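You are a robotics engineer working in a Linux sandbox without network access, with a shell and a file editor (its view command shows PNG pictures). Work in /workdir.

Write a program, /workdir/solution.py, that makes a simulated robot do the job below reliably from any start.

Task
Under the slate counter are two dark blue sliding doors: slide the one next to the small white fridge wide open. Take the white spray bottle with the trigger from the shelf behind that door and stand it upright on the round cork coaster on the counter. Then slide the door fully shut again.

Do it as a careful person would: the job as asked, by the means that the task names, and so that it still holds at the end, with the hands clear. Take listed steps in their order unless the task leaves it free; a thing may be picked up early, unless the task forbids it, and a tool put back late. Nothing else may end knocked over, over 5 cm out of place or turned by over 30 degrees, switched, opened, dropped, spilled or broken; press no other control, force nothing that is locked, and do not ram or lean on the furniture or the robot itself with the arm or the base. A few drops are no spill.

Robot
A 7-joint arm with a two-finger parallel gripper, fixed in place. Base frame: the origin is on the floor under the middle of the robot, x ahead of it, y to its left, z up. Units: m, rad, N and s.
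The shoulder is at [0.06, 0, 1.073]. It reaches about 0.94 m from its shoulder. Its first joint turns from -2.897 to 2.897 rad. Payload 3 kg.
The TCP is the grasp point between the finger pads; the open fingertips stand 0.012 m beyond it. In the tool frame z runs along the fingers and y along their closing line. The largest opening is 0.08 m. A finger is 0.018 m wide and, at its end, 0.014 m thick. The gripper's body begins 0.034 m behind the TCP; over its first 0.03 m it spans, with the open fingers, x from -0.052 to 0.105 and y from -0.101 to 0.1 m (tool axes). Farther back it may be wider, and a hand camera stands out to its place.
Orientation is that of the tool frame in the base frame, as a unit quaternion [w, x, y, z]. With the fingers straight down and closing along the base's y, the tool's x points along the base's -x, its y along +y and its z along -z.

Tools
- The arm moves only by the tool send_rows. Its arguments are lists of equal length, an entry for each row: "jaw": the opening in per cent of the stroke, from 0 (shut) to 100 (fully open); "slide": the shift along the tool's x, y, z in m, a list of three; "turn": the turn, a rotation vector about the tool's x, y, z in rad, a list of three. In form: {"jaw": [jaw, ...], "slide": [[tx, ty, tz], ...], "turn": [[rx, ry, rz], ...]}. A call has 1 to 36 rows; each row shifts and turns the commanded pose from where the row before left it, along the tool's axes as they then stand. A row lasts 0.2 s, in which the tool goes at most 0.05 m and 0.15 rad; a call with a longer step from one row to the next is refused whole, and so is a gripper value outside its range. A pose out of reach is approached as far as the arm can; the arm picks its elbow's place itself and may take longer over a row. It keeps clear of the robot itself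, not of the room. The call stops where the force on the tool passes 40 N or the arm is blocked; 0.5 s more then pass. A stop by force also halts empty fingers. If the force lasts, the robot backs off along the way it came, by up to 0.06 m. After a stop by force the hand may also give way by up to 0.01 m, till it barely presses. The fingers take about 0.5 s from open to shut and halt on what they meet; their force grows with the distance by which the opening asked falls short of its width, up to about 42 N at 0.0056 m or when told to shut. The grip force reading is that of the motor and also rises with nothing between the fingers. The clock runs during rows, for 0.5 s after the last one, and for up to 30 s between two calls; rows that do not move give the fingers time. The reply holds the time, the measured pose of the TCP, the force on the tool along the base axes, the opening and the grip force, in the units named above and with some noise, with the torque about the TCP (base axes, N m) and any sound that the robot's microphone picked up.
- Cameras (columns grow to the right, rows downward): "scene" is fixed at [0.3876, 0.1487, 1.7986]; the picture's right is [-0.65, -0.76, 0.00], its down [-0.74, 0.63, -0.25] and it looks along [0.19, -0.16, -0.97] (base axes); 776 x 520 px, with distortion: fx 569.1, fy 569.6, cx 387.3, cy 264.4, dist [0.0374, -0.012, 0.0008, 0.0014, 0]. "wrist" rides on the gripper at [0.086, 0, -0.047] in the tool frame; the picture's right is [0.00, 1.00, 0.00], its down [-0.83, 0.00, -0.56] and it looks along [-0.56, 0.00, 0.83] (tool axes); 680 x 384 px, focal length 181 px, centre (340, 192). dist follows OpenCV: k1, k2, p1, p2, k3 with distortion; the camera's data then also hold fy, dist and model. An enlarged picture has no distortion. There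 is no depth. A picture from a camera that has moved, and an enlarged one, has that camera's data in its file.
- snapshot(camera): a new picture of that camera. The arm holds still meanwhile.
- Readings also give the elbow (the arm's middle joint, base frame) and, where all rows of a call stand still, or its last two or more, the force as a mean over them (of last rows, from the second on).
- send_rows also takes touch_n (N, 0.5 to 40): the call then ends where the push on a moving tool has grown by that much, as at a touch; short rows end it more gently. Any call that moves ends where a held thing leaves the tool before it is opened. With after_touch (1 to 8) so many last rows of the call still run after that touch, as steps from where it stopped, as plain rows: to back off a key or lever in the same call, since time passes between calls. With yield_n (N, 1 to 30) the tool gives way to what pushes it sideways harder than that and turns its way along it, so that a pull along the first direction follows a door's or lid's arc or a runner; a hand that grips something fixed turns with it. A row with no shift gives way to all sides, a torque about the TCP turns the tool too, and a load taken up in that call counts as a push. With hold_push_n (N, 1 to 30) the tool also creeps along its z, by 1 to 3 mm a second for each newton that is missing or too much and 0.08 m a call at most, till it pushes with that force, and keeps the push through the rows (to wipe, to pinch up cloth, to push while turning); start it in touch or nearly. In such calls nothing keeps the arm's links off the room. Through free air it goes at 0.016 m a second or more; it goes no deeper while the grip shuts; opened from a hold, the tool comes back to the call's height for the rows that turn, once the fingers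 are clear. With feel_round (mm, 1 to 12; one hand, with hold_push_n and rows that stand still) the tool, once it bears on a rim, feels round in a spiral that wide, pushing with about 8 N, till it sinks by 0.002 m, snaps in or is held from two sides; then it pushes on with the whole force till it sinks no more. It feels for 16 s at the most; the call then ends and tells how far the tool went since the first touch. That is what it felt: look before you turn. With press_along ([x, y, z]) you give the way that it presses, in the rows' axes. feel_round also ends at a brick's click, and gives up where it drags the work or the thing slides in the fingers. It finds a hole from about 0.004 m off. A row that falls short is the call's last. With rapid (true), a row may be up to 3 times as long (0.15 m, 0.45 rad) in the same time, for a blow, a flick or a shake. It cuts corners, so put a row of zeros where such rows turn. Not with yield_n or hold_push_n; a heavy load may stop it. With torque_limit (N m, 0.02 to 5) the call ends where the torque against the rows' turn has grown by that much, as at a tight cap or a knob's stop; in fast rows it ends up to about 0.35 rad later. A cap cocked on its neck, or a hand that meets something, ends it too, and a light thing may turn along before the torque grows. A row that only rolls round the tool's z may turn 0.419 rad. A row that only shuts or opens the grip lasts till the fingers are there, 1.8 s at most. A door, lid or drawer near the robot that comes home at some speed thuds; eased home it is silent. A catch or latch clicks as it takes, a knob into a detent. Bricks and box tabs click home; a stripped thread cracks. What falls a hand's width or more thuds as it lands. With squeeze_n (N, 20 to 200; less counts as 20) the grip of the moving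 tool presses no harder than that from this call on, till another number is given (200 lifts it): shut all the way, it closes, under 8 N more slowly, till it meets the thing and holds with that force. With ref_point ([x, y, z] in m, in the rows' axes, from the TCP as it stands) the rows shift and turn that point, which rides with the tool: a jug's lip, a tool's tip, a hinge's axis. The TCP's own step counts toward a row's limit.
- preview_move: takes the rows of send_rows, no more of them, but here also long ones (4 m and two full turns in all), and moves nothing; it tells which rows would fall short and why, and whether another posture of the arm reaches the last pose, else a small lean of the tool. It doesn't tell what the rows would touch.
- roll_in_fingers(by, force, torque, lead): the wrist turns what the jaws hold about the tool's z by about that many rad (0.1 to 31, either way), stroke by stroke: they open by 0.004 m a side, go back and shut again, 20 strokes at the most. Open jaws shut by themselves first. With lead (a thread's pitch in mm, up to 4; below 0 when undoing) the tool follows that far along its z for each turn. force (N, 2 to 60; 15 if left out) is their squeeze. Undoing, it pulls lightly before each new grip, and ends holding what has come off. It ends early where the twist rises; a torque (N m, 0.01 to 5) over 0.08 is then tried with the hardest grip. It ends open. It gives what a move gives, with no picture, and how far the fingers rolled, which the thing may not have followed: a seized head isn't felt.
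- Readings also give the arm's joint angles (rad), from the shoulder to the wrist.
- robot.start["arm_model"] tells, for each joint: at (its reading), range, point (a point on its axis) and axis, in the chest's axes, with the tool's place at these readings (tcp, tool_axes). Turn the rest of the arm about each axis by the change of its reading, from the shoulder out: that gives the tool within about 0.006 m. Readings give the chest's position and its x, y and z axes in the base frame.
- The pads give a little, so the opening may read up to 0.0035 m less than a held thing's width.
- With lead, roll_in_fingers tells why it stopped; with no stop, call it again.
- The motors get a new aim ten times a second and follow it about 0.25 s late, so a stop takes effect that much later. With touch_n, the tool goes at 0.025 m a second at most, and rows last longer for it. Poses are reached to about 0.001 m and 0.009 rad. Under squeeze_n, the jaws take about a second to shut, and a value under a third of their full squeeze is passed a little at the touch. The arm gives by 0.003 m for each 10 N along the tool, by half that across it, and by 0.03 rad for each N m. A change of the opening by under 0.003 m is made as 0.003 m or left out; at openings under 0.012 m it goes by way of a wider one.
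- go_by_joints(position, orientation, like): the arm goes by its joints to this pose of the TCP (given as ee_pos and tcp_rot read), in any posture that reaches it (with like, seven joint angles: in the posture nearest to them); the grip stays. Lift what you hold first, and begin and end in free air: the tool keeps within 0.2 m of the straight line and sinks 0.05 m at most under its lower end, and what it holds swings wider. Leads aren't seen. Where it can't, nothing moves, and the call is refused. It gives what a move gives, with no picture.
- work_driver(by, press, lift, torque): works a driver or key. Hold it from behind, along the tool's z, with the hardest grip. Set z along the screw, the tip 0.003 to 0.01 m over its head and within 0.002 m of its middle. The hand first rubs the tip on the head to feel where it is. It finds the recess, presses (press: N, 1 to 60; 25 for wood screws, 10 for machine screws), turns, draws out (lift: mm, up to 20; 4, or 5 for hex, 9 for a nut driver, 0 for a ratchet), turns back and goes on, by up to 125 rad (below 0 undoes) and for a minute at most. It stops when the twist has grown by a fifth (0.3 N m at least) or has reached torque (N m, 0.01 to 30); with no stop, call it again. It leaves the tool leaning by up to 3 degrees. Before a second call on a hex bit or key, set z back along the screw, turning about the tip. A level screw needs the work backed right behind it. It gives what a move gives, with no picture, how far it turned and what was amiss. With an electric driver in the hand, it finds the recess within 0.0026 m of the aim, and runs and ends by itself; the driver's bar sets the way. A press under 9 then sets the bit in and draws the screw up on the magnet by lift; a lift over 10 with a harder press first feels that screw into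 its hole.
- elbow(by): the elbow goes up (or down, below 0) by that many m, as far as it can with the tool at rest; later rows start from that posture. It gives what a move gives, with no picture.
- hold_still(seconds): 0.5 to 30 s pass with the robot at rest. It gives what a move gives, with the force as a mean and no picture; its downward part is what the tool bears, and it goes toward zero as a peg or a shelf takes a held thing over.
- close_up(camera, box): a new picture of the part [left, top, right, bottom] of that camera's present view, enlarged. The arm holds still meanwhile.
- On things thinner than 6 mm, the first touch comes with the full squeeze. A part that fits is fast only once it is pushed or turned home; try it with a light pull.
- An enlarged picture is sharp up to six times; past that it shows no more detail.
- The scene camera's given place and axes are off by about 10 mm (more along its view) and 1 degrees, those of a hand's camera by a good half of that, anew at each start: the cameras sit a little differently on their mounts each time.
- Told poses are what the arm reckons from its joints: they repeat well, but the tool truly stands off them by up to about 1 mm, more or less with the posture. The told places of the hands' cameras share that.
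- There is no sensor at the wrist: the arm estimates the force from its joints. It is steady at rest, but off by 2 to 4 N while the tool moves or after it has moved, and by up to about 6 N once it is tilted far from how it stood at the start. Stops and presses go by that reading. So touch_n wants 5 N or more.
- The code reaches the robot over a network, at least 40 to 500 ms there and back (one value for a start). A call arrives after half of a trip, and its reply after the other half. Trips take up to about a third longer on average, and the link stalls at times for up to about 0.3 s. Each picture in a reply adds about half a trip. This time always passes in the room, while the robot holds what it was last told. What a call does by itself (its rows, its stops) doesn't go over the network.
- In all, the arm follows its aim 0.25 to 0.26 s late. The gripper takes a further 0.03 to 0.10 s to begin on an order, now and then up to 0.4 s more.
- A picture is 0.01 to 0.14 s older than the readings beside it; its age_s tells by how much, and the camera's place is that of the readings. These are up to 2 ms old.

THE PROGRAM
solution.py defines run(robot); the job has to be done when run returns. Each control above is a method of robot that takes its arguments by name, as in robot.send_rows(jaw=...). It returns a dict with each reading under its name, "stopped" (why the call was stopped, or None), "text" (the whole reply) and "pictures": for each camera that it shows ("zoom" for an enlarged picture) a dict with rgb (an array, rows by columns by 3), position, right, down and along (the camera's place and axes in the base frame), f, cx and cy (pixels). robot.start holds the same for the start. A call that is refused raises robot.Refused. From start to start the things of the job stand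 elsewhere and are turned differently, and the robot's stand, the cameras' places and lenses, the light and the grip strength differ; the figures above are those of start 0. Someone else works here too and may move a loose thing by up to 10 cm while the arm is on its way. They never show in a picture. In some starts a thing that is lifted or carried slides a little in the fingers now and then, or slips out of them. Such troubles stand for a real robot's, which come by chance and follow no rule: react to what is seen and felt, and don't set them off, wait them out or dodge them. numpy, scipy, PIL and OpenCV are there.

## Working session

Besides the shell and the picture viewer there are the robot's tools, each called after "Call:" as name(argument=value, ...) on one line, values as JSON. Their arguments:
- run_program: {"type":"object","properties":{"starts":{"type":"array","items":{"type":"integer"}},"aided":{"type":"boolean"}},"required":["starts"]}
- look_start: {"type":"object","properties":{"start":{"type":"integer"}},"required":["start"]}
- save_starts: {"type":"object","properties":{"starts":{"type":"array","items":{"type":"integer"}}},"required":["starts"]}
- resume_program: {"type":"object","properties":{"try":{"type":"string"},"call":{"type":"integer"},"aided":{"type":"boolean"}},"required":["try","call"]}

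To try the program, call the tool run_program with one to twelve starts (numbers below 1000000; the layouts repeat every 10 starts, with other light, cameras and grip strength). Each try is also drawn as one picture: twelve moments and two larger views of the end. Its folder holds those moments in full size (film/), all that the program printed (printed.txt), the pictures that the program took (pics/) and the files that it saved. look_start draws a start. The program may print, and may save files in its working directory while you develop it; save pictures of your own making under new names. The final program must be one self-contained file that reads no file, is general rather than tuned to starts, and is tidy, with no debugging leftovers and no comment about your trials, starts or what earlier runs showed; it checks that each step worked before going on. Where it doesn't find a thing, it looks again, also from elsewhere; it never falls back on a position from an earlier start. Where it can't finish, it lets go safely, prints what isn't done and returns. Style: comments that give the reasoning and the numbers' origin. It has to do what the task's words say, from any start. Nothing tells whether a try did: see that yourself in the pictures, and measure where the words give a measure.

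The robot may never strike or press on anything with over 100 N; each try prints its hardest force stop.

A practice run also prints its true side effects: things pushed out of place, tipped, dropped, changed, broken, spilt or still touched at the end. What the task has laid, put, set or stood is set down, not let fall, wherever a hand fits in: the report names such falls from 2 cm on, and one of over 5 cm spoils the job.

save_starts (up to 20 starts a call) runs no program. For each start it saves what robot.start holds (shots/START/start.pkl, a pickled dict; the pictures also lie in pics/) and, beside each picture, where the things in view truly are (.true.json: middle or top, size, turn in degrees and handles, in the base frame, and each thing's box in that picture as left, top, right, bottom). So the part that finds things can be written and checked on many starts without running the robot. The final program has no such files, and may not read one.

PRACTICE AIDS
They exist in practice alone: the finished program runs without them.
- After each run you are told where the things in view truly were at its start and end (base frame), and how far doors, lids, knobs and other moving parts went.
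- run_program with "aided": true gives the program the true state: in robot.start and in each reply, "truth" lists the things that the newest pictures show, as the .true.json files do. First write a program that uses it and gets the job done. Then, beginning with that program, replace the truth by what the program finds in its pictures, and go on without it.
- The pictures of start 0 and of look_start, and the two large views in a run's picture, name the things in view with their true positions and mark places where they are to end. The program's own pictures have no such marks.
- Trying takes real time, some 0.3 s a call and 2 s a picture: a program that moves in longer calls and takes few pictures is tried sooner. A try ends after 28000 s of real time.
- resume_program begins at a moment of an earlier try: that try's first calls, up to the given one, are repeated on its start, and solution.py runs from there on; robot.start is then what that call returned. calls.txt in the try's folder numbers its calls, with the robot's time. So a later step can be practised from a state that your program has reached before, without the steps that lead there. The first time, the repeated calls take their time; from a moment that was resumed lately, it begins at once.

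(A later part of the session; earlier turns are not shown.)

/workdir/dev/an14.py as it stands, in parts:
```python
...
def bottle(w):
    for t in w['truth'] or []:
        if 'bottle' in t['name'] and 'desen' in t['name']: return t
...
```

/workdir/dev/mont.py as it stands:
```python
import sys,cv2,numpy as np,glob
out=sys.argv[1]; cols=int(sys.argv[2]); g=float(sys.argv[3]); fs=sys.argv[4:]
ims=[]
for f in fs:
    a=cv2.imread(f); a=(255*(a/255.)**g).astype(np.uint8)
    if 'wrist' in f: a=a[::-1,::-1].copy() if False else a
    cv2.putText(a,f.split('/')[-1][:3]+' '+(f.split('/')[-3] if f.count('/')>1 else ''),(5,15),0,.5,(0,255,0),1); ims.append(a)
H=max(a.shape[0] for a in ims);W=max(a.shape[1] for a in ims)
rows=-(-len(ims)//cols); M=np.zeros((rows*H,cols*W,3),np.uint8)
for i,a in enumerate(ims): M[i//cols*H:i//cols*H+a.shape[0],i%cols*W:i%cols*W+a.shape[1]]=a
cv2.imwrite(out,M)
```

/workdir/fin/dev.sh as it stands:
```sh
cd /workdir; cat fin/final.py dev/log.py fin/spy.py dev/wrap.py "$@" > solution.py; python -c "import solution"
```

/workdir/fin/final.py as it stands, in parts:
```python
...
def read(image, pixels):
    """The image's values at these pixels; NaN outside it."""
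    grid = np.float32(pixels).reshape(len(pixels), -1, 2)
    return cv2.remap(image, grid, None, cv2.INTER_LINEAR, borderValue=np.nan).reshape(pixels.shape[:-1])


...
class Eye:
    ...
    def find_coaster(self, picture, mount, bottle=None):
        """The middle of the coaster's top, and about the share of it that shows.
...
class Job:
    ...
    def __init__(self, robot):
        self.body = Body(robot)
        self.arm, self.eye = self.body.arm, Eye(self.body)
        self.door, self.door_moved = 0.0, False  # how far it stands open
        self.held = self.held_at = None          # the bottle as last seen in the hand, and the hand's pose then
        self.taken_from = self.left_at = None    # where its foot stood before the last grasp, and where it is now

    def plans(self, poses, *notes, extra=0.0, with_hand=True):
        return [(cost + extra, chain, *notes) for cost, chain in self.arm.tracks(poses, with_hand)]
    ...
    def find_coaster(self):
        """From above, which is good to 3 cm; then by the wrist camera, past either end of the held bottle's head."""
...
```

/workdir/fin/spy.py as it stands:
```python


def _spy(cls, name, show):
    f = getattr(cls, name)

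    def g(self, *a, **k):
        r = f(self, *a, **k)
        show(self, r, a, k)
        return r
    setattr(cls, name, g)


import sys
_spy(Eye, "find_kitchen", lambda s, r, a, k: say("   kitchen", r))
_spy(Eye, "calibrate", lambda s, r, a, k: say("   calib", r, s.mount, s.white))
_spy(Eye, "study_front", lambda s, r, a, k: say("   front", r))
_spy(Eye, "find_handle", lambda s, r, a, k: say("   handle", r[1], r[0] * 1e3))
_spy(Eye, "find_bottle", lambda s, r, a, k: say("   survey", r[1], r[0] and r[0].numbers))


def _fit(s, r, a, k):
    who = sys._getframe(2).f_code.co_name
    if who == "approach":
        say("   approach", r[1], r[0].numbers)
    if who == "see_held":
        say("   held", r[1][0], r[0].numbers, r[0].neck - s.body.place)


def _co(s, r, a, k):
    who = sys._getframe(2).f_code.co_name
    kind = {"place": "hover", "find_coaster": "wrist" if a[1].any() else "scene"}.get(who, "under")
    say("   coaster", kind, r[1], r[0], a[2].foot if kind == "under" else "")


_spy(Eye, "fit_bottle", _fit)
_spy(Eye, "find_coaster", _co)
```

```bash
cd /workdir; sed -n 820,1210p fin/final.py
```

```text
            self.see_handle()
            body.creep_to(vec(-0.04, self.door, z), hand(0, pitch))
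        try:
            body.creep_to(vec(ON_HANDLE, self.door, z))
            body.grip(0)
            if not 0.008 < body.gap < 0.016:  # the handle is 0.012 wide
                raise Trouble("the handle is not between the fingers")
            self.door_moved, start = True, body.place
            way, whole = 1 if goal else -1, abs(end - goal) < 1e-6
            self.slide_along(chain, way, end - way * 0.015 if whole else end)
            du, dv, _ = body.place - start
            if dv > 0.25:  # the track has led the hand, and shows the kitchen's yaw better than a picture
                self.arm.yaw -= du / dv
            return whole and self.ease_home(way)
        finally:
            body.take_posture(body.posture, body.pose)  # drop the strain, lest the freed hand spring aside
            body.grip(0.022)
            body.shift((-0.048 - body.place[0]) * IN, 0.01)

    def slide_along(self, chain, way, stop):
        """Slide the held door in pieces, between which the elbow is kept on its plan."""
        body = self.body
        while way * (stop - body.place[1]) > 0.008:
            body.steer(chain)
            push = body.force[0]
            give = 0.0002 * push if abs(push) > 6 else 0  # the arm gives 0.0003 m/N; 6 N may be mere error
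            blocked = body.shift(vec(give, way * min(0.07, abs(stop - body.place[1])), 0))
            self.door = body.place[1]
            if blocked or body.gap < 0.008:
                raise Trouble("the door does not follow the hand")

    def ease_home(self, way):
        """Push on at 5 mm a second. The door's drag may also pass for a touch, but then it still moves."""
        body = self.body
        for _ in range(4):
            before = body.place[1]
            touched = body.shift(way * 0.03 * LEFT, 0.001, touch_n=10)
            self.door = body.place[1]
            if touched and abs(self.door - before) < 0.002:
                return True
        return False

    def slide_door(self, goal):
        """Slide the door till its stop is felt and, with the hand off it, the door is seen to be there."""
        self.arm.keep_out[0], reason = DOORWAY, "the door did not reach its stop"
        for _ in range(6):
            try:
                if self.stroke(goal):
                    self.see_handle()
                    if abs(self.door - goal) < 0.004 + 0.02 * goal:  # shut to 4 mm, open to 15 mm
                        return
            except Trouble as trouble:
                reason = trouble
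                print("Trying again:", trouble)
        raise Trouble(reason)

    # ---- finding the bottle

    def note_standing(self, foot):
        """The bottle is not in the hand; routes go round it."""
        self.held, self.arm.load, self.left_at = None, [], foot
        self.arm.keep_out[1:] = [[foot - vec(0.065, 0.065, 0), foot + vec(0.065, 0.065, 0.28)]]

    def survey(self, height, stations):
        """Look from one station after another till two views running agree on an upright bottle."""
        views = []
        for poses in stations:
            if self.go_near(poses):
                views = [*views[-1:], self.eye.look()]
                if len(views) == 2:
                    bottle, qualities = self.eye.find_bottle(views, height)
                    if min(qualities) > 0.6:
                        self.note_standing(bottle.foot)
                        return bottle, views
        raise Trouble("the bottle is not seen standing")

    def survey_shelf(self):
        """Stations across the doorway, at the height of the neck, from where the collar shows under the head."""
        self.arm.keep_out[0] = SHELF_SPACE
        return self.survey(SHELF, [
            [(vec(u, v, z), hand(yaw + more)) for u in (-0.03, -0.06) for z in (0.63, 0.66) for more in (0, 10, -10)]
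            for v, yaw in ((0.30, -20), (0.14, 0), (0.26, -10), (0.36, -10), (0.2, 0))])

    def survey_counter(self, spot):
        """Stations around the spot, so far back that both the head and the coaster are in view."""
        neck = vec(*spot[:2], COASTER_TOP + NECK)
        return self.survey(COASTER_TOP, [
            [(neck - back * ahead(yaw + more), hand(yaw + more, 10)) for back in (0.17, 0.2) for more in (0, 10, -10)]
            for yaw in (0, -35, 10, -20, 30)])

    def approach(self, bottle, views, chain):
        """Follow the chain towards the bottle. It may be moved meanwhile, so look at every other posture."""
        for done in range(0, len(chain) + 1, 2):
            self.body.follow(chain[max(done - 1, 1):done + 1])
            seen, qualities = self.eye.fit_bottle([*views, self.eye.look()], bottle, [0.004, 0.003, 0.002, 0, 0, 0.1])
            moved = np.linalg.norm(seen.neck - bottle.neck) > 0.012 or abs(seen.turn - bottle.turn) > 0.3
            if moved or qualities[-1] < 0.6:
                raise Trouble("the bottle is no longer where it was")
        return seen

    def back_off(self, chain):
        """Go back along the chain to its start."""
        here = np.linalg.norm(self.arm.frames(chain)[-1][0] - self.body.place, axis=1).argmin()
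        self.body.follow(chain[:max(here, 1)][::-1])

    # ---- taking the bottle

    def plan_neck(self, bottle):
        """Plans to go in level, take the neck, lift it 3 cm and come out the same way."""
        plans = []
        for yaw in range(-45, 46, 5):
            # Square on, the head lies across the fingers; far askew, its end would meet the gripper's body.
            askew = abs(np.degrees(wrap(2 * (bottle.turn - deg(yaw))) / 2))
            if askew > 42:
                continue
            grasp = bottle.neck - 0.003 * ahead(yaw)  # the pads' middle is 3 mm beyond the TCP
            back = ahead(yaw) * max(grasp[0] - 0.02, 0.1) / ahead(yaw)[0]
            way_in = line(grasp - back, grasp - 0.045 * ahead(yaw))
            way_out = line(grasp + 0.012 * UP, grasp + 0.03 * UP - 0.04 * ahead(yaw), grasp + 0.03 * UP - back)
            # Best are fingers that are just raised, so that a slipping bottle does not go off their tips.
            # Raised more than 5 degrees, the palm would meet its shoulder.
            for pitch in (-5, -2, 3, 8):
                poses = [(p, hand(yaw, pitch)) for p in [*way_in, grasp - 0.02 * ahead(yaw), grasp, *way_out]]
                plans += self.plans(poses, len(way_in), yaw, pitch, extra=(askew / 40) ** 2 + abs(pitch + 2) / 5)
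        return self.roomy(plans, 0.03)

    def grasp(self, bottle, views, plans):
        body = self.body
        body.grip(0.046)  # 8 mm on each side of the neck, and a finger still passes inside the trigger
        _, chain, near, yaw, pitch = self.travel(plans)
        try:
            bottle = self.approach(bottle, views, chain[:near])
            grasp = bottle.neck - 0.003 * ahead(yaw)
            body.creep_to(grasp - 0.035 * ahead(yaw), hand(yaw, pitch))
            body.creep_to(grasp)
            body.grip(0)
            if not 0.026 < body.gap < 0.034:
                raise Trouble("the neck is not between the fingers")
            self.held, self.held_at, self.taken_from = bottle, body.pose, bottle.foot
            del self.arm.keep_out[1:]
            body.shift(0.012 * UP, 0.004)
            self.see_held()
            body.follow(chain[near + 3:])
            self.see_held()
        except Trouble:
            if not self.holding():
                if body.gap > 0.005:  # empty fingers stay shut: opening, they might hook the trigger
                    body.grip(0.046)
                self.back_off(chain[:near + 1])
            raise

    def plan_nozzle(self, bottle, spot):
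        """Plans to take the nozzle by its top and bottom, bring it to `spot`, and slip off its end sideways."""
        nozzle, plans = bottle.point(NOZZLE), []
        for yaw in range(-30, 31, 5):
            for pitch in (-4, -7, -10, -13):         # raised fingers keep the forearm under the counter's rail
                for short in (0.003, 0.006, 0.009):  # a shallower grip gains reach
                    axes, flat = hand(yaw, pitch, -90), hand(yaw, -3, -90)
                    fingers = axes[:, 2]
                    grasp, off = nozzle - short * fingers, spot + 0.045 * bottle.axes[:, 1]
                    way_in = line(grasp - fingers * (grasp[0] - 0.03) / fingers[0], grasp - 0.06 * fingers)
                    carried = line(grasp + 0.005 * UP, spot + 0.005 * UP, step=0.02)
                    poses = [(p, axes) for p in [*way_in, grasp - 0.03 * fingers, grasp, *carried]]
                    # The bottle hangs plumb; levelled at the end, the hand lets it down on its whole foot.
                    poses += [(carried[-1], hand(yaw, (pitch - 3) / 2, -90)), (carried[-1], flat)]
                    way_out = [(p, flat) for p in line(off, off - 0.1 * flat[:, 2])]
                    plans += self.plans(poses + way_out, len(way_in), len(poses), axes, short,
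                                        extra=300 * short + (pitch / 10) ** 2)
        return plans

    def draw_nearer(self, bottle, views):
        """Where the neck is beyond reach, the higher nozzle may not be: lift the bottle 5 mm by it and bring it
        forward till the neck is 0.91 m from the shoulder (3 cm within reach), with the foot still on the shelf."""
        body = self.body
        shoulder, v = self.arm.to_room(self.arm.shoulder), max(bottle.foot[1], 0.145)  # room for the hand's width
        u = shoulder[0] + np.sqrt(max(0.91 ** 2 - (shoulder[1] - v) ** 2 - (shoulder[2] - bottle.neck[2]) ** 2, 0))
        spot = vec(max(min(u, bottle.foot[0] - 0.02), 0.135), v, SHELF) + bottle.axes @ NOZZLE
        body.grip(0.032)  # the nozzle is 0.015 high
        _, chain, near, down, axes, short = self.travel(self.plan_nozzle(bottle, spot))
        try:
            grasp = self.approach(bottle, views, chain[:near]).point(NOZZLE) - short * axes[:, 2]
            body.follow(chain[near:near + 1])
            body.creep_to(grasp - 0.025 * axes[:, 2], axes)
            body.creep_to(grasp, within=0.012 - short)  # as long as the fingertips pass the nozzle's middle
            body.grip(0)
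            if not 0.01 < body.gap < 0.022:
                raise Trouble("the nozzle is not between the fingers")
        except Trouble:
            body.grip(0.032)
            self.back_off(chain[:near + 1])
            raise
        try:
            body.follow(chain[near + 2:down])
            body.shift(-0.015 * UP, 0.002, touch_n=5)
        finally:
            body.grip(0.032)
            body.shift((spot[2] - body.place[2]) * UP, 0.003)
            body.shift(0.045 * bottle.axes[:, 1], 0.003)
            body.follow(chain[down + 1:])

    def take(self, bottle, views):
        """Take the bottle by its neck, or else draw it nearer."""
        plans = self.plan_neck(bottle)
        if plans:
            self.grasp(bottle, views, plans)
        elif bottle.foot[2] < UNDER_COUNTER:
            self.draw_nearer(bottle, views)
        else:
            raise Trouble("the neck is out of the arm's reach")

    # ---- carrying the bottle

    def holding(self):
        """Even from behind the pads, the neck keeps them 0.01 apart. If the bottle is lost, it is below the hand."""
        if self.held and self.body.gap < 0.004:
            u, v, z = self.held.moved(self.held_at, self.body.pose).foot
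            self.note_standing(vec(u, v, SHELF if z < UNDER_COUNTER else COASTER_TOP))
        return self.held is not None

    def see_held(self, settle=0.0):
        """Find how the bottle sits in the hand, where it may slide and swing. Returns the picture."""
        if settle:
            self.body.call("hold_still", seconds=settle)
        picture = self.eye.look()
        if not self.holding():
            raise Trouble("the bottle has left the fingers")
        place, axes = self.body.pose
        guess = self.held.moved(self.held_at, (place, axes))
        if self.body.gap < BEHIND_PADS:
            guess = Bottle([*place - 0.016 * level(axes[:, 2]) - 0.02 * UP, 0, 0, guess.turn])
        for across, down in ((0.002, 0.004), (0.003, 0.01)):
            bottle, (quality,) = self.eye.fit_bottle([picture], guess, [across, across, down, 0.06, 0.06, 0.1])
            if quality > 0.7:
                break
        self.held, self.held_at = bottle if quality > 0.45 else guess, (place, axes)
        self.arm.load = [(4, *(self.held.point(vec(x, y, z)) - place) @ axes, r) for x, y, z, r in BOTTLE_BALLS]
        return picture

    def upright_pose(self, spot, turn):
        """The hand's pose that has the held bottle upright on this spot."""
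        return self.held.carry(self.held_at, Bottle([*spot + NECK * UP, 0, 0, turn]))

    def turn_for(self, yaw):
        """The held bottle's turn when the hand has this yaw."""
        fingers = self.held_at[1][:, 2]
        return self.held.turn + deg(yaw) - np.arctan2(fingers[1], fingers[0])

    def find_coaster(self):
        """From above, which is good to 3 cm; then by the wrist camera, past either end of the held bottle's head."""
        rough, quality = self.eye.find_coaster(self.eye.look_from_above(), np.zeros(6))
        best, best_quality = rough if quality > 0.5 else None, 0.5
        for back, side, v in ((0.16, 0.29, 0.3), (0.14, -0.38, 0.3), (0.11, 0.3, 0.15), (0.2, 0.36, 0.4)):
            # While it has not been seen, search along the free stretch of the counter.
            over = (vec(0.15, v, COASTER_TOP) if best is None else best) + 0.07 * UP
            self.go_near([self.upright_pose(over + rz(deg(yaw)) @ vec(-back, side, 0), self.turn_for(yaw))
                          for yaw in (0, -15, 15, -30, -45)])
            coaster, quality = self.eye.find_coaster(self.see_held(settle=2), self.eye.mount)
            if quality > best_quality:
                best, best_quality = coaster, quality
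            if quality > 0.8:
                break
        if best is None:
            raise Trouble("the coaster was not found")
        return best

    def bring_over(self, spot, height):
        """Bring the bottle's foot this high over the spot. Returns the chain for the empty hand's way out."""
        plans, load = [], self.arm.load
        self.arm.load = []  # on these paths it is meant to touch down
        for yaw in range(-45, 31, 15):
            place, axes = self.upright_pose(spot, self.turn_for(yaw))
            over, back = place + height * UP, max(place[0] - 0.02, 0.12) / ahead(yaw)[0] * ahead(yaw)
            way_in = line(over - back, over) if spot[2] < UNDER_COUNTER else [over]
            way_out = line(place, place - back)
            plans += self.plans([(p, axes) for p in [*way_in, (over + place) / 2, *way_out]],
                                len(way_in), len(way_out), extra=((yaw + 10) / 45) ** 2)
        self.arm.load = load
        _, chain, steps_in, steps_out = self.travel(plans)
        self.body.follow(chain[1:steps_in])
        return chain[-steps_out:]

    def free_finger(self, neck):
        """Pulling on a wedged finger would drag the bottle. So push it down, where the support takes the force
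        (some 30 N), and slantwise, to keep the palm off the shoulder. If it sticks, rock the hand and push again."""
        body = self.body
        axes = body.axes
        body.grip(0.039)
        for rock in (0, 0.08, -0.05, 0.12):
            body.shift(np.zeros(3), axes=axes @ ry(rock))
            if not body.shift(neck - 0.002 * level(axes[:, 2]) - body.place, 0.002):
                return
        body.grip(0)
        raise Trouble("a finger is stuck behind the trigger")

    def set_down(self, spot, way_out):
        """Right the bottle, lower it till its weight (6.3 N) is off the hand, and let go."""
        body = self.body
        body.creep_to(*self.upright_pose(spot + 0.02 * UP, self.held.turn))
        self.see_held()
        body.creep_to(*self.upright_pose(spot + 0.012 * UP, self.held.turn))
        for _ in range(3):
            foot = self.held.moved(self.held_at, body.pose).foot
            touched = body.shift((spot[2] - 0.012 - foot[2]) * UP, 0.002, touch_n=6)
            self.see_held()
            if touched and self.held.foot[2] < spot[2] + 0.008:  # both felt and seen
                break
        else:
            raise Trouble("the bottle did not come to stand")
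        # If the bottle has slid down, the fingers are behind the trigger and would hook it. So open them a
        # little, sink to the neck (up to 7 mm lower, should it stand beside the coaster), and leave downwards.
        neck = vec(*self.held.neck[:2], np.clip(self.held.neck[2], spot[2] + NECK - 0.007, spot[2] + NECK))
        if body.gap < BEHIND_PADS:
            self.free_finger(neck)
        self.note_standing(spot)
        body.grip(0.039)
        body.shift((neck[2] - 0.003 - body.place[2]) * UP, 0.003, touch_n=8)
        body.grip(0.065)
        body.shift(-0.06 * level(body.axes[:, 2]) - 0.015 * UP, 0.01)
        body.follow(way_out[3:])

    def place(self):
        for _ in range(3):
            try:
                coaster = self.find_coaster()
                way_out = self.bring_over(coaster, 0.06)
                # The bottle should hide the coaster now. If it shows, it has been moved.
                seen, quality = self.eye.find_coaster(self.see_held(settle=2), self.eye.mount, self.held)
                if quality > 0.3 and np.linalg.norm(seen - coaster) > 0.015:
                    raise Trouble("the coaster is no longer where it was")
                self.set_down(coaster, way_out)
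                return
            except Trouble as trouble:
                print("Trying again:", trouble)
                if not self.holding():
                    self.body.shift(-0.08 * level(self.body.axes[:, 2]), 0.005, touch_n=8)
                    return
        raise Trouble("the bottle could not be set down on the coaster")

    def on_coaster(self, bottle, views):
        """The coaster's front rim, a fifth of it, shows before the foot. Within 2 cm it bears the bottle well."""
        found = [self.eye.find_coaster(view, self.eye.mount, bottle) for view in views]
        coaster, quality = max(found, key=lambda one: one[1])
        return quality > 0.04 and np.linalg.norm((bottle.foot - coaster)[:2]) < 0.02

    def move_bottle(self):
        """Take the bottle from wherever it is seen to stand, till that is on the coaster."""
        bottle, views = self.survey_shelf()
        for _ in range(8):
            try:
                self.take(bottle, views)
            except Trouble as trouble:
                print("Trying again:", trouble)
            if self.holding():
                self.place()
            if self.left_at[2] < UNDER_COUNTER:
                bottle, views = self.survey_shelf()
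            else:
                bottle, views = self.survey_counter(self.left_at)
                if self.on_coaster(bottle, views):
                    return
                print("Trying again: the bottle does not stand on the coaster's middle")
        raise Trouble("the bottle did not get onto the coaster")

    def let_go(self):
        """Stand a held bottle back where it came from. If that fails too, holding it is safer than dropping it."""
        if self.holding():
            try:
                self.set_down(self.taken_from, self.bring_over(self.taken_from, 0.03))
            except Trouble as trouble:
                print("The bottle could not be put back:", trouble)


def run(robot):
    job = Job(robot)
    steps = [("find the door", job.find_door),
             ("slide the door open", lambda: job.slide_door(TRAVEL)),
             ("stand the bottle on the coaster", job.move_bottle),
             ("slide the door shut", lambda: job.slide_door(0.0)),
             ("take the hand well clear", lambda: job.face_door(0.1))]
    for i, (_, step) in enumerate(steps):
        try:
            step()
        except Trouble as trouble:
            print(f"Not done: {', '.join(name for name, _ in steps[i:])} ({trouble}).")
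            job.let_go()
            return
    print("Done: the bottle stands on the coaster and the door is shut.")
```

```bash
cd /workdir; cat dev/mkres.py; cat dev/resume.py; cat dev/state.py | cut -c1-300; sed -n 50,62p runs/017_start102/calls.txt | cut -c1-200
```

```text
import sys,os; sys.path.insert(0,'/workdir/dev')
from replay import *
j,L,W,at=load(sys.argv[1])
open('/workdir/dev/state.py','w').write("STATE = vec(*%s), %r, vec(*%s), vec(*%s)\n"%(j.arm.origin.tolist(),float(j.arm.yaw),j.eye.mount.tolist(),[float(x) for x in j.eye.white]))
os.system('bash /workdir/fin/dev.sh dev/state.py dev/resume.py')


def run(robot):
    """Dev only: go on from a held bottle."""
    job = Job(robot)
    job.arm.origin, job.arm.yaw, job.eye.mount, job.eye.white = STATE
    job.door, job.door_moved = TRAVEL, True
    job.body.jaw = 0.0
    job.arm.keep_out[0] = SHELF_SPACE
    place, axes = job.body.pose
    f = level(axes[:, 2])
    job.held, job.held_at = Bottle([*place, 0, 0, np.arctan2(f[1], f[0])]), job.body.pose
    job.taken_from = vec(0.17, 0.15, SHELF)
    job.see_held()
    job.place()
    bottle, views = job.survey_counter(job.left_at)
    print("on coaster", job.on_coaster(bottle, views))
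STATE = vec(*[0.6890799879239632, -0.2665720320667339, 0.0]), 0.0017136238004887886, vec(*[-0.005576725028941728, -0.0009882542889800528, 0.0049282255042932144, 0.0026954603511219533, -0.0050874891058036295, -0.01233489427634865]), vec(*[0.9826071858406067, 1.0196704864501953, 0.997722327709198])
50 67.4 s send_rows
51 67.5 s snapshot
52 69.1 s go_by_joints
53 70.0 s go_by_joints
54 71.1 s go_by_joints
55 72.1 s go_by_joints
56 73.1 s go_by_joints
57 73.2 s snapshot
58 73.7 s snapshot
59 75.4 s go_by_joints
60 76.9 s go_by_joints
61 77.0 s snapshot
62 78.3 s go_by_joints
```

```bash
cd /workdir; python dev/mkres.py 017_start102; tail -30 solution.py | cut -c1-160
```

```text
calib 0.752158 [-0.0005 -0.0051  0.002   0.      0.      0.0146]
front 4.2251702526832675 [-0.0005 -0.0051  0.002  -0.0094  0.0048  0.0161] [0. 0. 0.] 0.0008376705288128949


_run = run


def run(robot):
    import pickle
    try:
        _run(robot)
    finally:
        a = LAST["arm"]
        pickle.dump((a.origin, a.yaw, robot.start, LOG), open("log.pkl", "wb"))
STATE = vec(*[0.43929932313889597, -0.322336791048767, 0.0]), -0.7860702968434189, vec(*[-0.0005201209184022337, -0.005130514446783799, 0.001959595155510954, -0


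def run(robot):
    """Dev only: go on from a held bottle."""
    job = Job(robot)
    job.arm.origin, job.arm.yaw, job.eye.mount, job.eye.white = STATE
    job.door, job.door_moved = TRAVEL, True
    job.body.jaw = 0.0
    job.arm.keep_out[0] = SHELF_SPACE
    place, axes = job.body.pose
    f = level(axes[:, 2])
    job.held, job.held_at = Bottle([*place, 0, 0, np.arctan2(f[1], f[0])]), job.body.pose
    job.taken_from = vec(0.17, 0.15, SHELF)
    job.see_held()
    job.place()
    bottle, views = job.survey_counter(job.left_at)
    print("on coaster", job.on_coaster(bottle, views))
```

Call:
resume_program(try="017_start102", call=56, aided=true)

```text
start 102: the program ran to its end; ended at 120 s after 31 calls; force stops 0; side effects: none; picture: runs/027_start102/film.png
truly, at the start (base frame, m): shelf cupboard sliding door middle [0.657, -0.133, 0.441], slid to 0.0 (shut 0.0, open 0.54); cork coaster middle [0.767, -0.264, 0.913], turned -152.0 degrees
truly, at the end (base frame, m): shelf cupboard sliding door middle [1.038, 0.249, 0.441], slid to 0.54 (shut 0.0, open 0.54); desengordurante bottle middle [0.77, -0.258, 1.051], turned -175.0 degrees; cork coaster middle [0.767, -0.264, 0.913], turned -152.0 degrees; desengordurante bottle trigger middle [0.807, -0.254, 1.141], turned to -0.0 degrees (shut 0.0, open 20.0); lid middle [1.018, -0.141, 1.143], turned -155.0 degrees; dish soap bottle middle [1.018, -0.141, 1.029], turned -155.0 degrees; salt crock lid middle [0.94, -0.346, 1.025], turned 135.0 degrees; salt crock middle [0.94, -0.346, 0.945], turned 135.0 degrees; small basket middle [0.82, -0.467, 0.985], turned 135.0 degrees
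truly, parts that move: shelf cupboard sliding door slides from 0 (shut) to 540 (open) mm: 0 at the start, 0 to 540 on the way, 540 at the end; desengordurante bottle trigger turns from 0 (shut) to 20 (open) degrees: -0 at the start, -0 to -0 on the way, -0 at the end
on coaster True
```

```bash
cd /workdir; cut -c1-200 runs/027_start102/trace.txt | tail -48; python dev/mkres.py 017_start108 >/dev/null
```

```text
        BOTTLE [-0.1147  0.6173  0.967 ] yaw -3.0 tilt 2 [0.83 1.1 ] rel [-0.0177 -0.0019 -0.0836]
5 go_by_j 80.2 [-0.0911  0.6341  1.2302] F [  2.8   1.5 -10.7] gap 0.0238 ff 34.2 q [ 0.06  0.5   0.49  1.5  -2.02  1.27 -1.15] cl 0.144 sl 0.84 off 0.06  
        BOTTLE [-0.1091  0.6314  1.147 ] yaw -1.0 tilt 2 [1.01 1.28] rel [-0.018  -0.0027 -0.0832]
6 go_by_j 81.3 [0.0512 0.5553 1.205 ] F [  2.8   3.7 -10.3] gap 0.0238 ff 34.3 q [-0.13  0.57  0.46  1.44 -2.06  1.22 -1.12] cl 0.148 sl 0.80 off 0.06  
        BOTTLE [0.0331 0.5558 1.122 ] yaw -10.0 tilt 2 [0.98 1.26] rel [-0.0181  0.0006 -0.083 ]
7 hold_st 83.9 [0.0516 0.5554 1.2043] F [  2.1   1.8 -10.8] gap 0.0238 ff 33.7 q [-0.13  0.58  0.46  1.44 -2.07  1.22 -1.12] cl 0.148 sl 0.80   
        BOTTLE [0.0338 0.5551 1.121 ] yaw -10.0 tilt 2 [0.98 1.26] rel [-0.0177 -0.0002 -0.0833]
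8 snapshot
   held 0.94 [ 0.0364  0.5571  1.1742  0.0303 -0.014  -0.1621] [-0.0152  0.0018 -0.0301]
   coaster wrist 0.88 [0.19  0.278 0.916] 
9 go_by_j 86.5 [0.2035 0.2689 1.1948] F [  2.9  -0.6 -10.1] gap 0.0238 ff 33.6 q [-0.4   0.46  0.31  1.58 -1.92  1.31 -1.1 ] cl 0.116 sl 0.95 off 0.06  
        BOTTLE [0.1853 0.2766 1.112 ] yaw -40.0 tilt 4 [0.97 1.25] rel [-0.0182  0.0077 -0.0828]
10 hold_st 89.1 [0.2029 0.2696 1.1946] F [  3.   -1.2 -10.8] gap 0.0238 ff 34.1 q [-0.4   0.46  0.3   1.59 -1.92  1.31 -1.1 ] cl 0.117 sl 0.95   
        BOTTLE [0.1846 0.2773 1.112 ] yaw -40.0 tilt 4 [0.97 1.25] rel [-0.0183  0.0077 -0.0826]
11 snapshot
   held 0.95 [ 0.1881  0.2771  1.1653 -0.0273  0.0385 -0.7016] [-0.0148  0.0075 -0.0293]
   coaster hover 0.0 [0.106 0.538 0.916] 
12 send_ro 92.5 [0.2037 0.2699 1.1551] F [  3.5  -0.3 -10.8] gap 0.0238 ff 33.7 q [-0.38  0.51  0.29  1.61 -1.95  1.34 -0.99] cl 0.115 sl 0.91 {'touch_n': 8}  
        BOTTLE [0.1882 0.2795 1.072 ] yaw -40.0 tilt 1 [0.94 1.21] rel [-0.0156  0.0096 -0.0831]
13 snapshot
        BOTTLE [0.1889 0.2788 1.072 ] yaw -40.0 tilt 1 [0.94 1.21] rel [-0.0149  0.0089 -0.0831]
   held 0.94 [ 0.1904  0.2779  1.1251  0.0004  0.0037 -0.701 ] [-0.0133  0.008  -0.03  ]
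14 send_ro 94.3 [0.203  0.27   1.1471] F [ 4.2  0.5 -9.8] gap 0.0238 ff 33.5 q [-0.38  0.52  0.28  1.62 -1.96  1.35 -0.97] cl 0.116 sl 0.90 {'touch_n': 8}  
        BOTTLE [0.1882 0.2795 1.064 ] yaw -40.0 tilt 1 [0.93 1.2 ] rel [-0.0149  0.0095 -0.0831]
15 send_ro 97.0 [0.2032 0.2698 1.1347] F [ 2.7 -0.1 -6. ] gap 0.0238 ff 34.0 q [-0.37  0.53  0.27  1.62 -1.96  1.36 -0.95] cl 0.115 sl 0.90 {'touch_n': 6} stopped in row 10: the force on the tool chan
        BOTTLE [0.1882 0.2795 1.052 ] yaw -40.0 tilt 1 [0.92 1.19] rel [-0.0151  0.0097 -0.0827]
16 snapshot
   held 0.95 [ 0.1903  0.278   1.1048  0.0022 -0.0132 -0.7003] [-0.0129  0.0082 -0.0299]
17 send_ro 99.3 [0.2032 0.2698 1.1347] F [ 2.8 -0.5 -2.2] gap 0.0385 ff 0.1 q [-0.37  0.54  0.27  1.62 -1.97  1.36 -0.95] cl 0.115 sl 0.90 {}  
        BOTTLE [0.191  0.2837 1.052 ] yaw -40.0 tilt 2 [0.92 1.19] rel [-0.0122  0.0139 -0.0827]
18 send_ro 100.1 [0.2032 0.2698 1.1347] F [ 2.6 -0.6 -1.7] gap 0.0385 ff 0.1 q [-0.37  0.54  0.27  1.62 -1.97  1.36 -0.95] cl 0.115 sl 0.90 {}  
19 send_ro 104.3 [0.1882 0.279  1.1045] F [ 3.5 -0.4 -2.6] gap 0.0388 ff 0.1 q [-0.34  0.56  0.27  1.66 -1.96  1.4  -0.9 ] cl 0.116 sl 0.90 {}  
        BOTTLE [0.1882 0.2795 1.051 ] yaw -40.0 tilt 0 [0.92 1.19] rel [-0.      0.0004 -0.0535]
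20 send_ro 105.7 [0.1882 0.279  1.1046] F [ 3.5 -0.5 -2.6] gap 0.0388 ff 0.0 q [-0.34  0.56  0.27  1.66 -1.96  1.4  -0.9 ] cl 0.117 sl 0.90 {}  
21 send_ro 106.5 [0.1884 0.2792 1.1017] F [ 4.3 -0.1 -1.6] gap 0.0388 ff 0.1 q [-0.34  0.56  0.27  1.66 -1.96  1.4  -0.9 ] cl 0.115 sl 0.90 {'touch_n': 8}  
22 send_ro 108.2 [0.1884 0.2792 1.1016] F [ 4.  -0.2 -1.4] gap 0.0648 ff 0.1 q [-0.34  0.56  0.27  1.66 -1.96  1.4  -0.9 ] cl 0.115 sl 0.90 {}  
23 send_ro 110.2 [0.1372 0.3094 1.0868] F [ 3.3 -1.6 -2.2] gap 0.0648 ff 0.0 q [-0.26  0.53  0.29  1.75 -1.91  1.5  -0.86] cl 0.113 sl 0.95 {}  
24 go_by_j 111.5 [0.1345 0.3088 1.1352] F [ 3.9  1.1 -2.9] gap 0.0648 ff 0.0 q [-0.57  0.52  0.66  1.76 -2.    1.58 -1.01] cl 0.123 sl 0.86 off 0.08  
25 go_by_j 113.4 [0.0659 0.3487 1.135 ] F [ 3.5 -0.9 -2.8] gap 0.0648 ff 0.0 q [-0.59  0.52  0.84  1.83 -1.98  1.75 -1.01] cl 0.109 sl 0.89 off 0.08  
26 go_by_j 114.5 [0.0205 0.3744 1.1347] F [ 4.  -0.8 -2.5] gap 0.0648 ff 0.0 q [-0.57  0.54  0.93  1.86 -1.95  1.87 -1.01] cl 0.098 sl 0.91 off 0.08  
27 go_by_j 117.1 [0.0281 0.3194 1.1174] F [ 3.1 -0.6 -1.7] gap 0.0648 ff 0.0 q [-0.96  0.17  1.03  2.17 -1.9   1.18 -0.88] cl 0.153 sl 0.87 off 0.03  
28 go_by_j 118.0 [0.0227 0.3073 1.1052] F [ 3.1  0.7 -2.4] gap 0.0648 ff 0.1 q [-1.    0.11  1.03  2.22 -1.89  1.08 -0.86] cl 0.160 sl 0.82 off 0.05  
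29 snapshot
30 go_by_j 119.8 [0.0362 0.3499 1.1049] F [ 3.4  0.1 -1.9] gap 0.0648 ff 0.0 q [-0.59  0.37  0.79  1.94 -1.74  1.48 -0.97] cl 0.132 sl 1.09 off 0.06  
31 snapshot
   survey [0.94 0.99] [ 0.1869  0.277   1.1046  0.      0.     -0.7299]
   coaster under 0.05 [0.19  0.272 0.916] [0.1869 0.277  0.9156]
   coaster under 0.04 [0.192 0.272 0.916] [0.1869 0.277  0.9156]
```

Call:
resume_program(try="017_start108", call=97, aided=true)

```text
start 108: the program ran to its end; ended at 187 s after 28 calls; force stops 0; side effects: none; picture: runs/028_start108/film.png
truly, at the start (base frame, m): shelf cupboard sliding door middle [0.416, 0.444, 0.441], slid to 0.0 (shut 0.0, open 0.54); cork coaster middle [0.557, 0.539, 0.913], turned 98.0 degrees
truly, at the end (base frame, m): shelf cupboard sliding door middle [0.034, 0.826, 0.441], slid to 0.54 (shut 0.0, open 0.54); desengordurante bottle middle [0.556, 0.543, 1.051], turned -85.0 degrees; cork coaster middle [0.557, 0.539, 0.913], turned 98.0 degrees; desengordurante bottle trigger middle [0.553, 0.579, 1.141], turned to -0.0 degrees (shut 0.0, open 20.0); lid middle [0.424, 0.806, 1.143], turned -65.0 degrees; dish soap bottle middle [0.424, 0.806, 1.029], turned -65.0 degrees; salt crock lid middle [0.629, 0.728, 1.025], turned -135.0 degrees; salt crock middle [0.629, 0.728, 0.945], turned -135.0 degrees; small basket middle [0.75, 0.608, 0.985], turned -135.0 degrees
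truly, parts that move: shelf cupboard sliding door slides from 0 (shut) to 540 (open) mm: 0 at the start, 0 to 540 on the way, 540 at the end; desengordurante bottle trigger turns from 0 (shut) to 20 (open) degrees: -0 at the start, -0 to -0 on the way, -0 at the end
on coaster True
```

```bash
cd /workdir; grep -H "coaster under" runs/0{17,25,28}_*/trace.txt | cut -c1-140; cut -c1-200 runs/028_start108/trace.txt | tail -36
```

```text
runs/017_start100/trace.txt:   coaster under 0.18 [0.094 0.248 0.916] [0.0994 0.2461 0.9158]
runs/017_start100/trace.txt:   coaster under 0.18 [0.094 0.248 0.916] [0.0994 0.2461 0.9158]
runs/017_start101/trace.txt:   coaster under 0.17 [0.18  0.256 0.916] [0.1856 0.2566 0.9174]
runs/017_start101/trace.txt:   coaster under 0.18 [0.18  0.256 0.916] [0.1856 0.2566 0.9174]
runs/017_start103/trace.txt:   coaster under 0.17 [0.162 0.258 0.916] [0.1661 0.2579 0.9165]
runs/017_start103/trace.txt:   coaster under 0.16 [0.162 0.256 0.916] [0.1661 0.2579 0.9165]
runs/017_start104/trace.txt:   coaster under 0.18 [0.138 0.252 0.916] [0.144  0.2536 0.9155]
runs/017_start104/trace.txt:   coaster under 0.18 [0.136 0.25  0.916] [0.144  0.2536 0.9155]
runs/017_start105/trace.txt:   coaster under 0.13 [0.09  0.286 0.916] [0.0917 0.2842 0.9149]
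runs/017_start105/trace.txt:   coaster under 0.14 [0.088 0.286 0.916] [0.0917 0.2842 0.9149]
runs/017_start106/trace.txt:   coaster under 0.21 [0.148 0.286 0.916] [0.1599 0.2907 0.915 ]
runs/017_start106/trace.txt:   coaster under 0.22 [0.148 0.288 0.916] [0.1599 0.2907 0.915 ]
runs/017_start107/trace.txt:   coaster under 0.17 [0.172 0.252 0.916] [0.1766 0.2483 0.9159]
runs/017_start107/trace.txt:   coaster under 0.18 [0.172 0.252 0.916] [0.1766 0.2483 0.9159]
runs/017_start108/trace.txt:   coaster under 0.97 [0.192 0.252 0.916] [0.0839 0.322  0.9102]
runs/017_start108/trace.txt:   coaster under 0.28 [0.19  0.252 0.916] [0.0839 0.322  0.9102]
runs/017_start108/trace.txt:   coaster under 0.21 [0.188 0.252 0.916] [0.1969 0.2475 0.9168]
runs/017_start108/trace.txt:   coaster under 0.23 [0.188 0.252 0.916] [0.1969 0.2475 0.9168]
runs/017_start109/trace.txt:   coaster under 0.17 [0.188 0.258 0.916] [0.1957 0.2565 0.9144]
runs/017_start109/trace.txt:   coaster under 0.18 [0.188 0.258 0.916] [0.1957 0.2565 0.9144]
runs/025_start102/trace.txt:   coaster under 0.14 [0.19  0.272 0.916] [0.1936 0.2721 0.9158]
runs/025_start102/trace.txt:   coaster under 0.14 [0.192 0.272 0.916] [0.1936 0.2721 0.9158]
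runs/025_start108/trace.txt:   coaster under 0.12 [0.188 0.254 0.916] [0.1897 0.2521 0.9149]
runs/025_start108/trace.txt:   coaster under 0.13 [0.188 0.254 0.916] [0.1897 0.2521 0.9149]
runs/025_start110/trace.txt:   coaster under 0.19 [0.096 0.248 0.916] [0.1031 0.2453 0.916 ]
runs/025_start110/trace.txt:   coaster under 0.2 [0.096 0.248 0.916] [0.1031 0.2453 0.916 ]
runs/025_start111/trace.txt:   coaster under 0.13 [0.178 0.254 0.916] [0.181  0.2533 0.9154]
runs/025_start111/trace.txt:   coaster under 0.15 [0.178 0.254 0.916] [0.181  0.2533 0.9154]
runs/025_start112/trace.txt:   coaster under 0.19 [0.19  0.272 0.916] [0.1952 0.2746 0.9166]
runs/025_start112/trace.txt:   coaster under 0.18 [0.19  0.272 0.916] [0.1952 0.2746 0.9166]
runs/025_start113/trace.txt:   coaster under 0.17 [0.162 0.256 0.916] [0.1671 0.2539 0.9168]
runs/025_start113/trace.txt:   coaster under 0.19 [0.162 0.258 0.916] [0.1671 0.2539 0.9168]
runs/025_start114/trace.txt:   coaster under 0.26 [0.134 0.252 0.916] [0.1497 0.249  0.9136]
runs/025_start114/trace.txt:   coaster under 0.26 [0.134 0.252 0.916] [0.1497 0.249  0.9136]
runs/025_start116/trace.txt:   coaster under 0.22 [0.148 0.286 0.916] [0.1572 0.2826 0.9155]
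runs/025_start116/trace.txt:   coaster under 0.22 [0.148 0.286 0.916] [0.1572 0.2826 0.9155]
runs/025_start117/trace.txt:   coaster under 0.16 [0.174 0.25  0.916] [0.1799 0.2529 0.9164]
runs/025_start117/trace.txt:   coaster under 0.17 [0.174 0.25  0.916] [0.1799 0.2529 0.9164]
runs/025_start118/trace.txt:   coaster under 0.2 [0.186 0.254 0.916] [0.1937 0.2512 0.9147]
runs/025_start118/trace.txt:   coaster under 0.21 [0.184 0.254 0.916] [0.1937 0.2512 0.9147]
runs/025_start119/trace.txt:   coaster under 0.22 [0.19  0.256 0.916] [0.2007 0.2587 0.9152]
runs/025_start119/trace.txt:   coaster under 0.23 [0.19  0.256 0.916] [0.2007 0.2587 0.9152]
runs/028_start108/trace.txt:   coaster under 0.11 [0.19  0.252 0.916] [0.1913 0.255  0.9164]
runs/028_start108/trace.txt:   coaster under 0.12 [0.188 0.252 0.916] [0.1913 0.255  0.9164]
        BOTTLE [0.1855 0.252  1.112 ] yaw -39.0 tilt 3 [0.97 1.25] rel [-0.017   0.0083 -0.081 ]
7 hold_st 157.2 [0.2025 0.2442 1.1926] F [ 0.7  3.  -4.7] gap 0.0231 ff 18.9 q [-0.09  0.54  1.2   1.86 -2.4   1.12 -1.09] cl 0.133 sl 0.46   
        BOTTLE [0.1862 0.2527 1.111 ] yaw -39.0 tilt 3 [0.97 1.25] rel [-0.0163  0.0085 -0.0816]
8 snapshot
   held 0.97 [ 0.1866  0.252   1.1656 -0.0301  0.0358 -0.6939] [-0.016   0.0077 -0.027 ]
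   coaster hover 0.0 [0.178 0.242 0.916] 
9 send_ro 160.5 [0.2034 0.2434 1.1526] F [ 1.6  2.8 -4.2] gap 0.0231 ff 19.3 q [-0.04  0.59  1.14  1.89 -2.47  1.18 -0.99] cl 0.132 sl 0.39 {'touch_n': 8}  
        BOTTLE [0.1891 0.2541 1.071 ] yaw -39.0 tilt 0 [0.94 1.21] rel [-0.0144  0.0107 -0.0816]
10 snapshot
   held 0.95 [ 0.1883  0.2519  1.1251  0.0009  0.0026 -0.6904] [-0.0152  0.0084 -0.0275]
11 send_ro 162.5 [0.2023 0.2436 1.1445] F [ 0.5  3.7 -5.2] gap 0.0231 ff 19.3 q [-0.04  0.61  1.14  1.91 -2.5   1.21 -0.98] cl 0.134 sl 0.36 {'touch_n': 8}  
        BOTTLE [0.1891 0.2541 1.063 ] yaw -39.0 tilt 0 [0.93 1.2 ] rel [-0.0132  0.0105 -0.0815]
12 send_ro 164.9 [0.2029 0.2438 1.1327] F [ 2.3  1.8 -1.9] gap 0.0231 ff 19.0 q [-0.02  0.62  1.12  1.91 -2.52  1.22 -0.96] cl 0.133 sl 0.35 {'touch_n': 6} stopped in row 9: the force on the tool chan
        BOTTLE [0.1891 0.2541 1.051 ] yaw -39.0 tilt 0 [0.92 1.19] rel [-0.0139  0.0103 -0.0817]
13 snapshot
   held 0.95 [ 0.188   0.2523  1.1053  0.0006 -0.007  -0.6899] [-0.0149  0.0085 -0.0274]
14 send_ro 167.4 [0.2029 0.2437 1.1327] F [1.5 2.9 2.8] gap 0.0385 ff 0.1 q [-0.02  0.62  1.12  1.91 -2.52  1.22 -0.96] cl 0.133 sl 0.35 {}  
        BOTTLE [0.1919 0.2598 1.051 ] yaw -39.0 tilt 1 [0.92 1.19] rel [-0.011   0.016  -0.0817]
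15 send_ro 168.3 [0.2028 0.2438 1.1327] F [1.5 2.9 3.1] gap 0.0385 ff 0.0 q [-0.02  0.62  1.12  1.91 -2.52  1.22 -0.96] cl 0.133 sl 0.35 {}  
16 send_ro 172.3 [0.186  0.2531 1.1051] F [1.6 2.9 3.5] gap 0.0392 ff 0.0 q [-0.01  0.61  1.1   1.98 -2.52  1.27 -0.91] cl 0.123 sl 0.34 {}  
        BOTTLE [0.1905 0.2584 1.051 ] yaw -40.0 tilt 0 [0.92 1.19] rel [ 0.0045  0.0053 -0.0541]
17 send_ro 173.8 [0.1861 0.2531 1.1051] F [1.7 2.8 3.5] gap 0.0392 ff 0.0 q [-0.01  0.61  1.1   1.98 -2.52  1.27 -0.91] cl 0.123 sl 0.35 {}  
18 send_ro 174.9 [0.1862 0.2534 1.1015] F [1.7 2.8 3.6] gap 0.0392 ff 0.1 q [-0.    0.61  1.1   1.98 -2.52  1.28 -0.91] cl 0.120 sl 0.34 {'touch_n': 8}  
19 send_ro 176.5 [0.1862 0.2533 1.1016] F [1.7 2.8 3.6] gap 0.0651 ff 0.1 q [-0.    0.61  1.1   1.98 -2.52  1.28 -0.91] cl 0.120 sl 0.34 {}  
20 send_ro 178.6 [0.1338 0.2833 1.0863] F [1.8 2.4 2.5] gap 0.0651 ff 0.0 q [-0.03  0.52  1.16  2.16 -2.45  1.37 -0.83] cl 0.116 sl 0.41 {}  
21 go_by_j 179.7 [0.1333 0.2838 1.1337] F [1.5 2.6 3.1] gap 0.0651 ff 0.1 q [-0.18  0.5   1.34  2.14 -2.4   1.32 -0.96] cl 0.143 sl 0.46 off 0.07  
22 go_by_j 180.7 [0.1109 0.2969 1.1329] F [1.6 2.8 2.4] gap 0.0651 ff 0.2 q [-0.23  0.46  1.41  2.21 -2.36  1.35 -0.94] cl 0.142 sl 0.50 off 0.08  
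23 go_by_j 182.0 [0.0425 0.3358 1.1329] F [0.8 2.5 2.8] gap 0.0651 ff 0.1 q [-0.4   0.49  1.7   2.39 -2.29  1.5  -0.95] cl 0.130 sl 0.57 off 0.07  
24 go_by_j 183.0 [0.02  0.349 1.133] F [1.3 1.8 2.7] gap 0.0651 ff 0.1 q [-0.43  0.52  1.78  2.44 -2.26  1.57 -0.96] cl 0.125 sl 0.59 off 0.05  
25 go_by_j 184.9 [0.0203 0.2818 1.1052] F [1.9 2.6 1.8] gap 0.0651 ff 0.0 q [-0.86  0.76  1.86  2.53 -2.55  0.98 -1.09] cl 0.140 sl 0.31 off 0.03  
26 snapshot
27 go_by_j 186.5 [0.0341 0.3237 1.1054] F [2.  0.6 2.1] gap 0.0651 ff 0.2 q [-0.58  0.55  1.8   2.43 -2.22  1.27 -0.99] cl 0.141 sl 0.61 off 0.03  
28 snapshot
   survey [0.95 0.98] [ 0.1913  0.255   1.1054  0.      0.     -0.7113]
   coaster under 0.11 [0.19  0.252 0.916] [0.1913 0.255  0.9164]
   coaster under 0.12 [0.188 0.252 0.916] [0.1913 0.255  0.9164]
```

```bash
cd /workdir; ls runs/027_start102/pics | tail; python dev/mont.py dev/m.png 2 0.8 $(ls runs/027_start102/pics/*wrist.png | tail -2)
```

```text
082_wrist.json
082_wrist.png
085_wrist.json
085_wrist.png
088_wrist.json
088_wrist.png
105_wrist.json
105_wrist.png
107_wrist.json
107_wrist.png
```

View /workdir/dev/m.png

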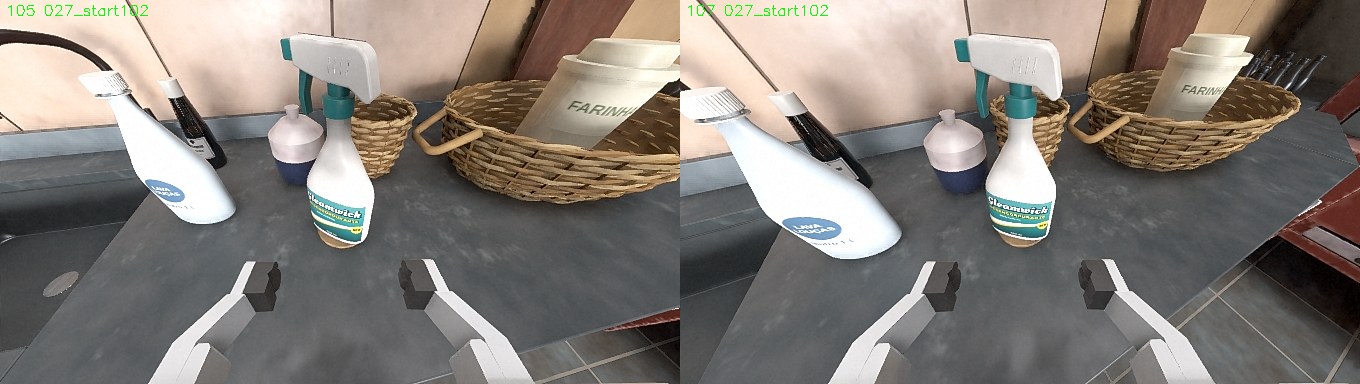

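```bash
cd /workdir; python - <<'E'
p='fin/final.py'; s=open(p).read()
def rep(a,b):
    global s
    assert s.count(a)==1,(a,s.count(a))
    s=s.replace(a,b)
rep('''        """The coaster's front rim, a fifth of it, shows before the foot. Within 2 cm it bears the bottle well."""
        found = [self.eye.find_coaster(view, self.eye.mount, bottle) for view in views]
        coaster, quality = max(found, key=lambda one: one[1])
        return quality > 0.04 and np.linalg.norm((bottle.foot - coaster)[:2]) < 0.02
''','''        """Within 2 cm of its middle the coaster bears the bottle well. The foot hides all of it but the front
        rim, a fifth at most; if less than half of that shows in either view, it is still where it was seen."""
        found = [self.eye.find_coaster(view, self.eye.mount, bottle) for view in views]
        coaster, quality = max(found, key=lambda one: one[1])
        if quality > 0.1:
            self.coaster = coaster
        return self.coaster is not None and np.linalg.norm((bottle.foot - self.coaster)[:2]) < 0.02
''')
rep('''        self.taken_from = self.left_at = None    # where its foot stood before the last grasp, and where it is now
''','''        self.taken_from = self.left_at = None    # where its foot stood before the last grasp, and where it is now
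        self.coaster = None                      # the middle of its top, as last seen
''')
rep('''                coaster = self.find_coaster()
''','''                coaster = self.coaster = self.find_coaster()
''')
open(p,'w').write(s)
E
bash fin/dev.sh
```

```text
(no output)
```

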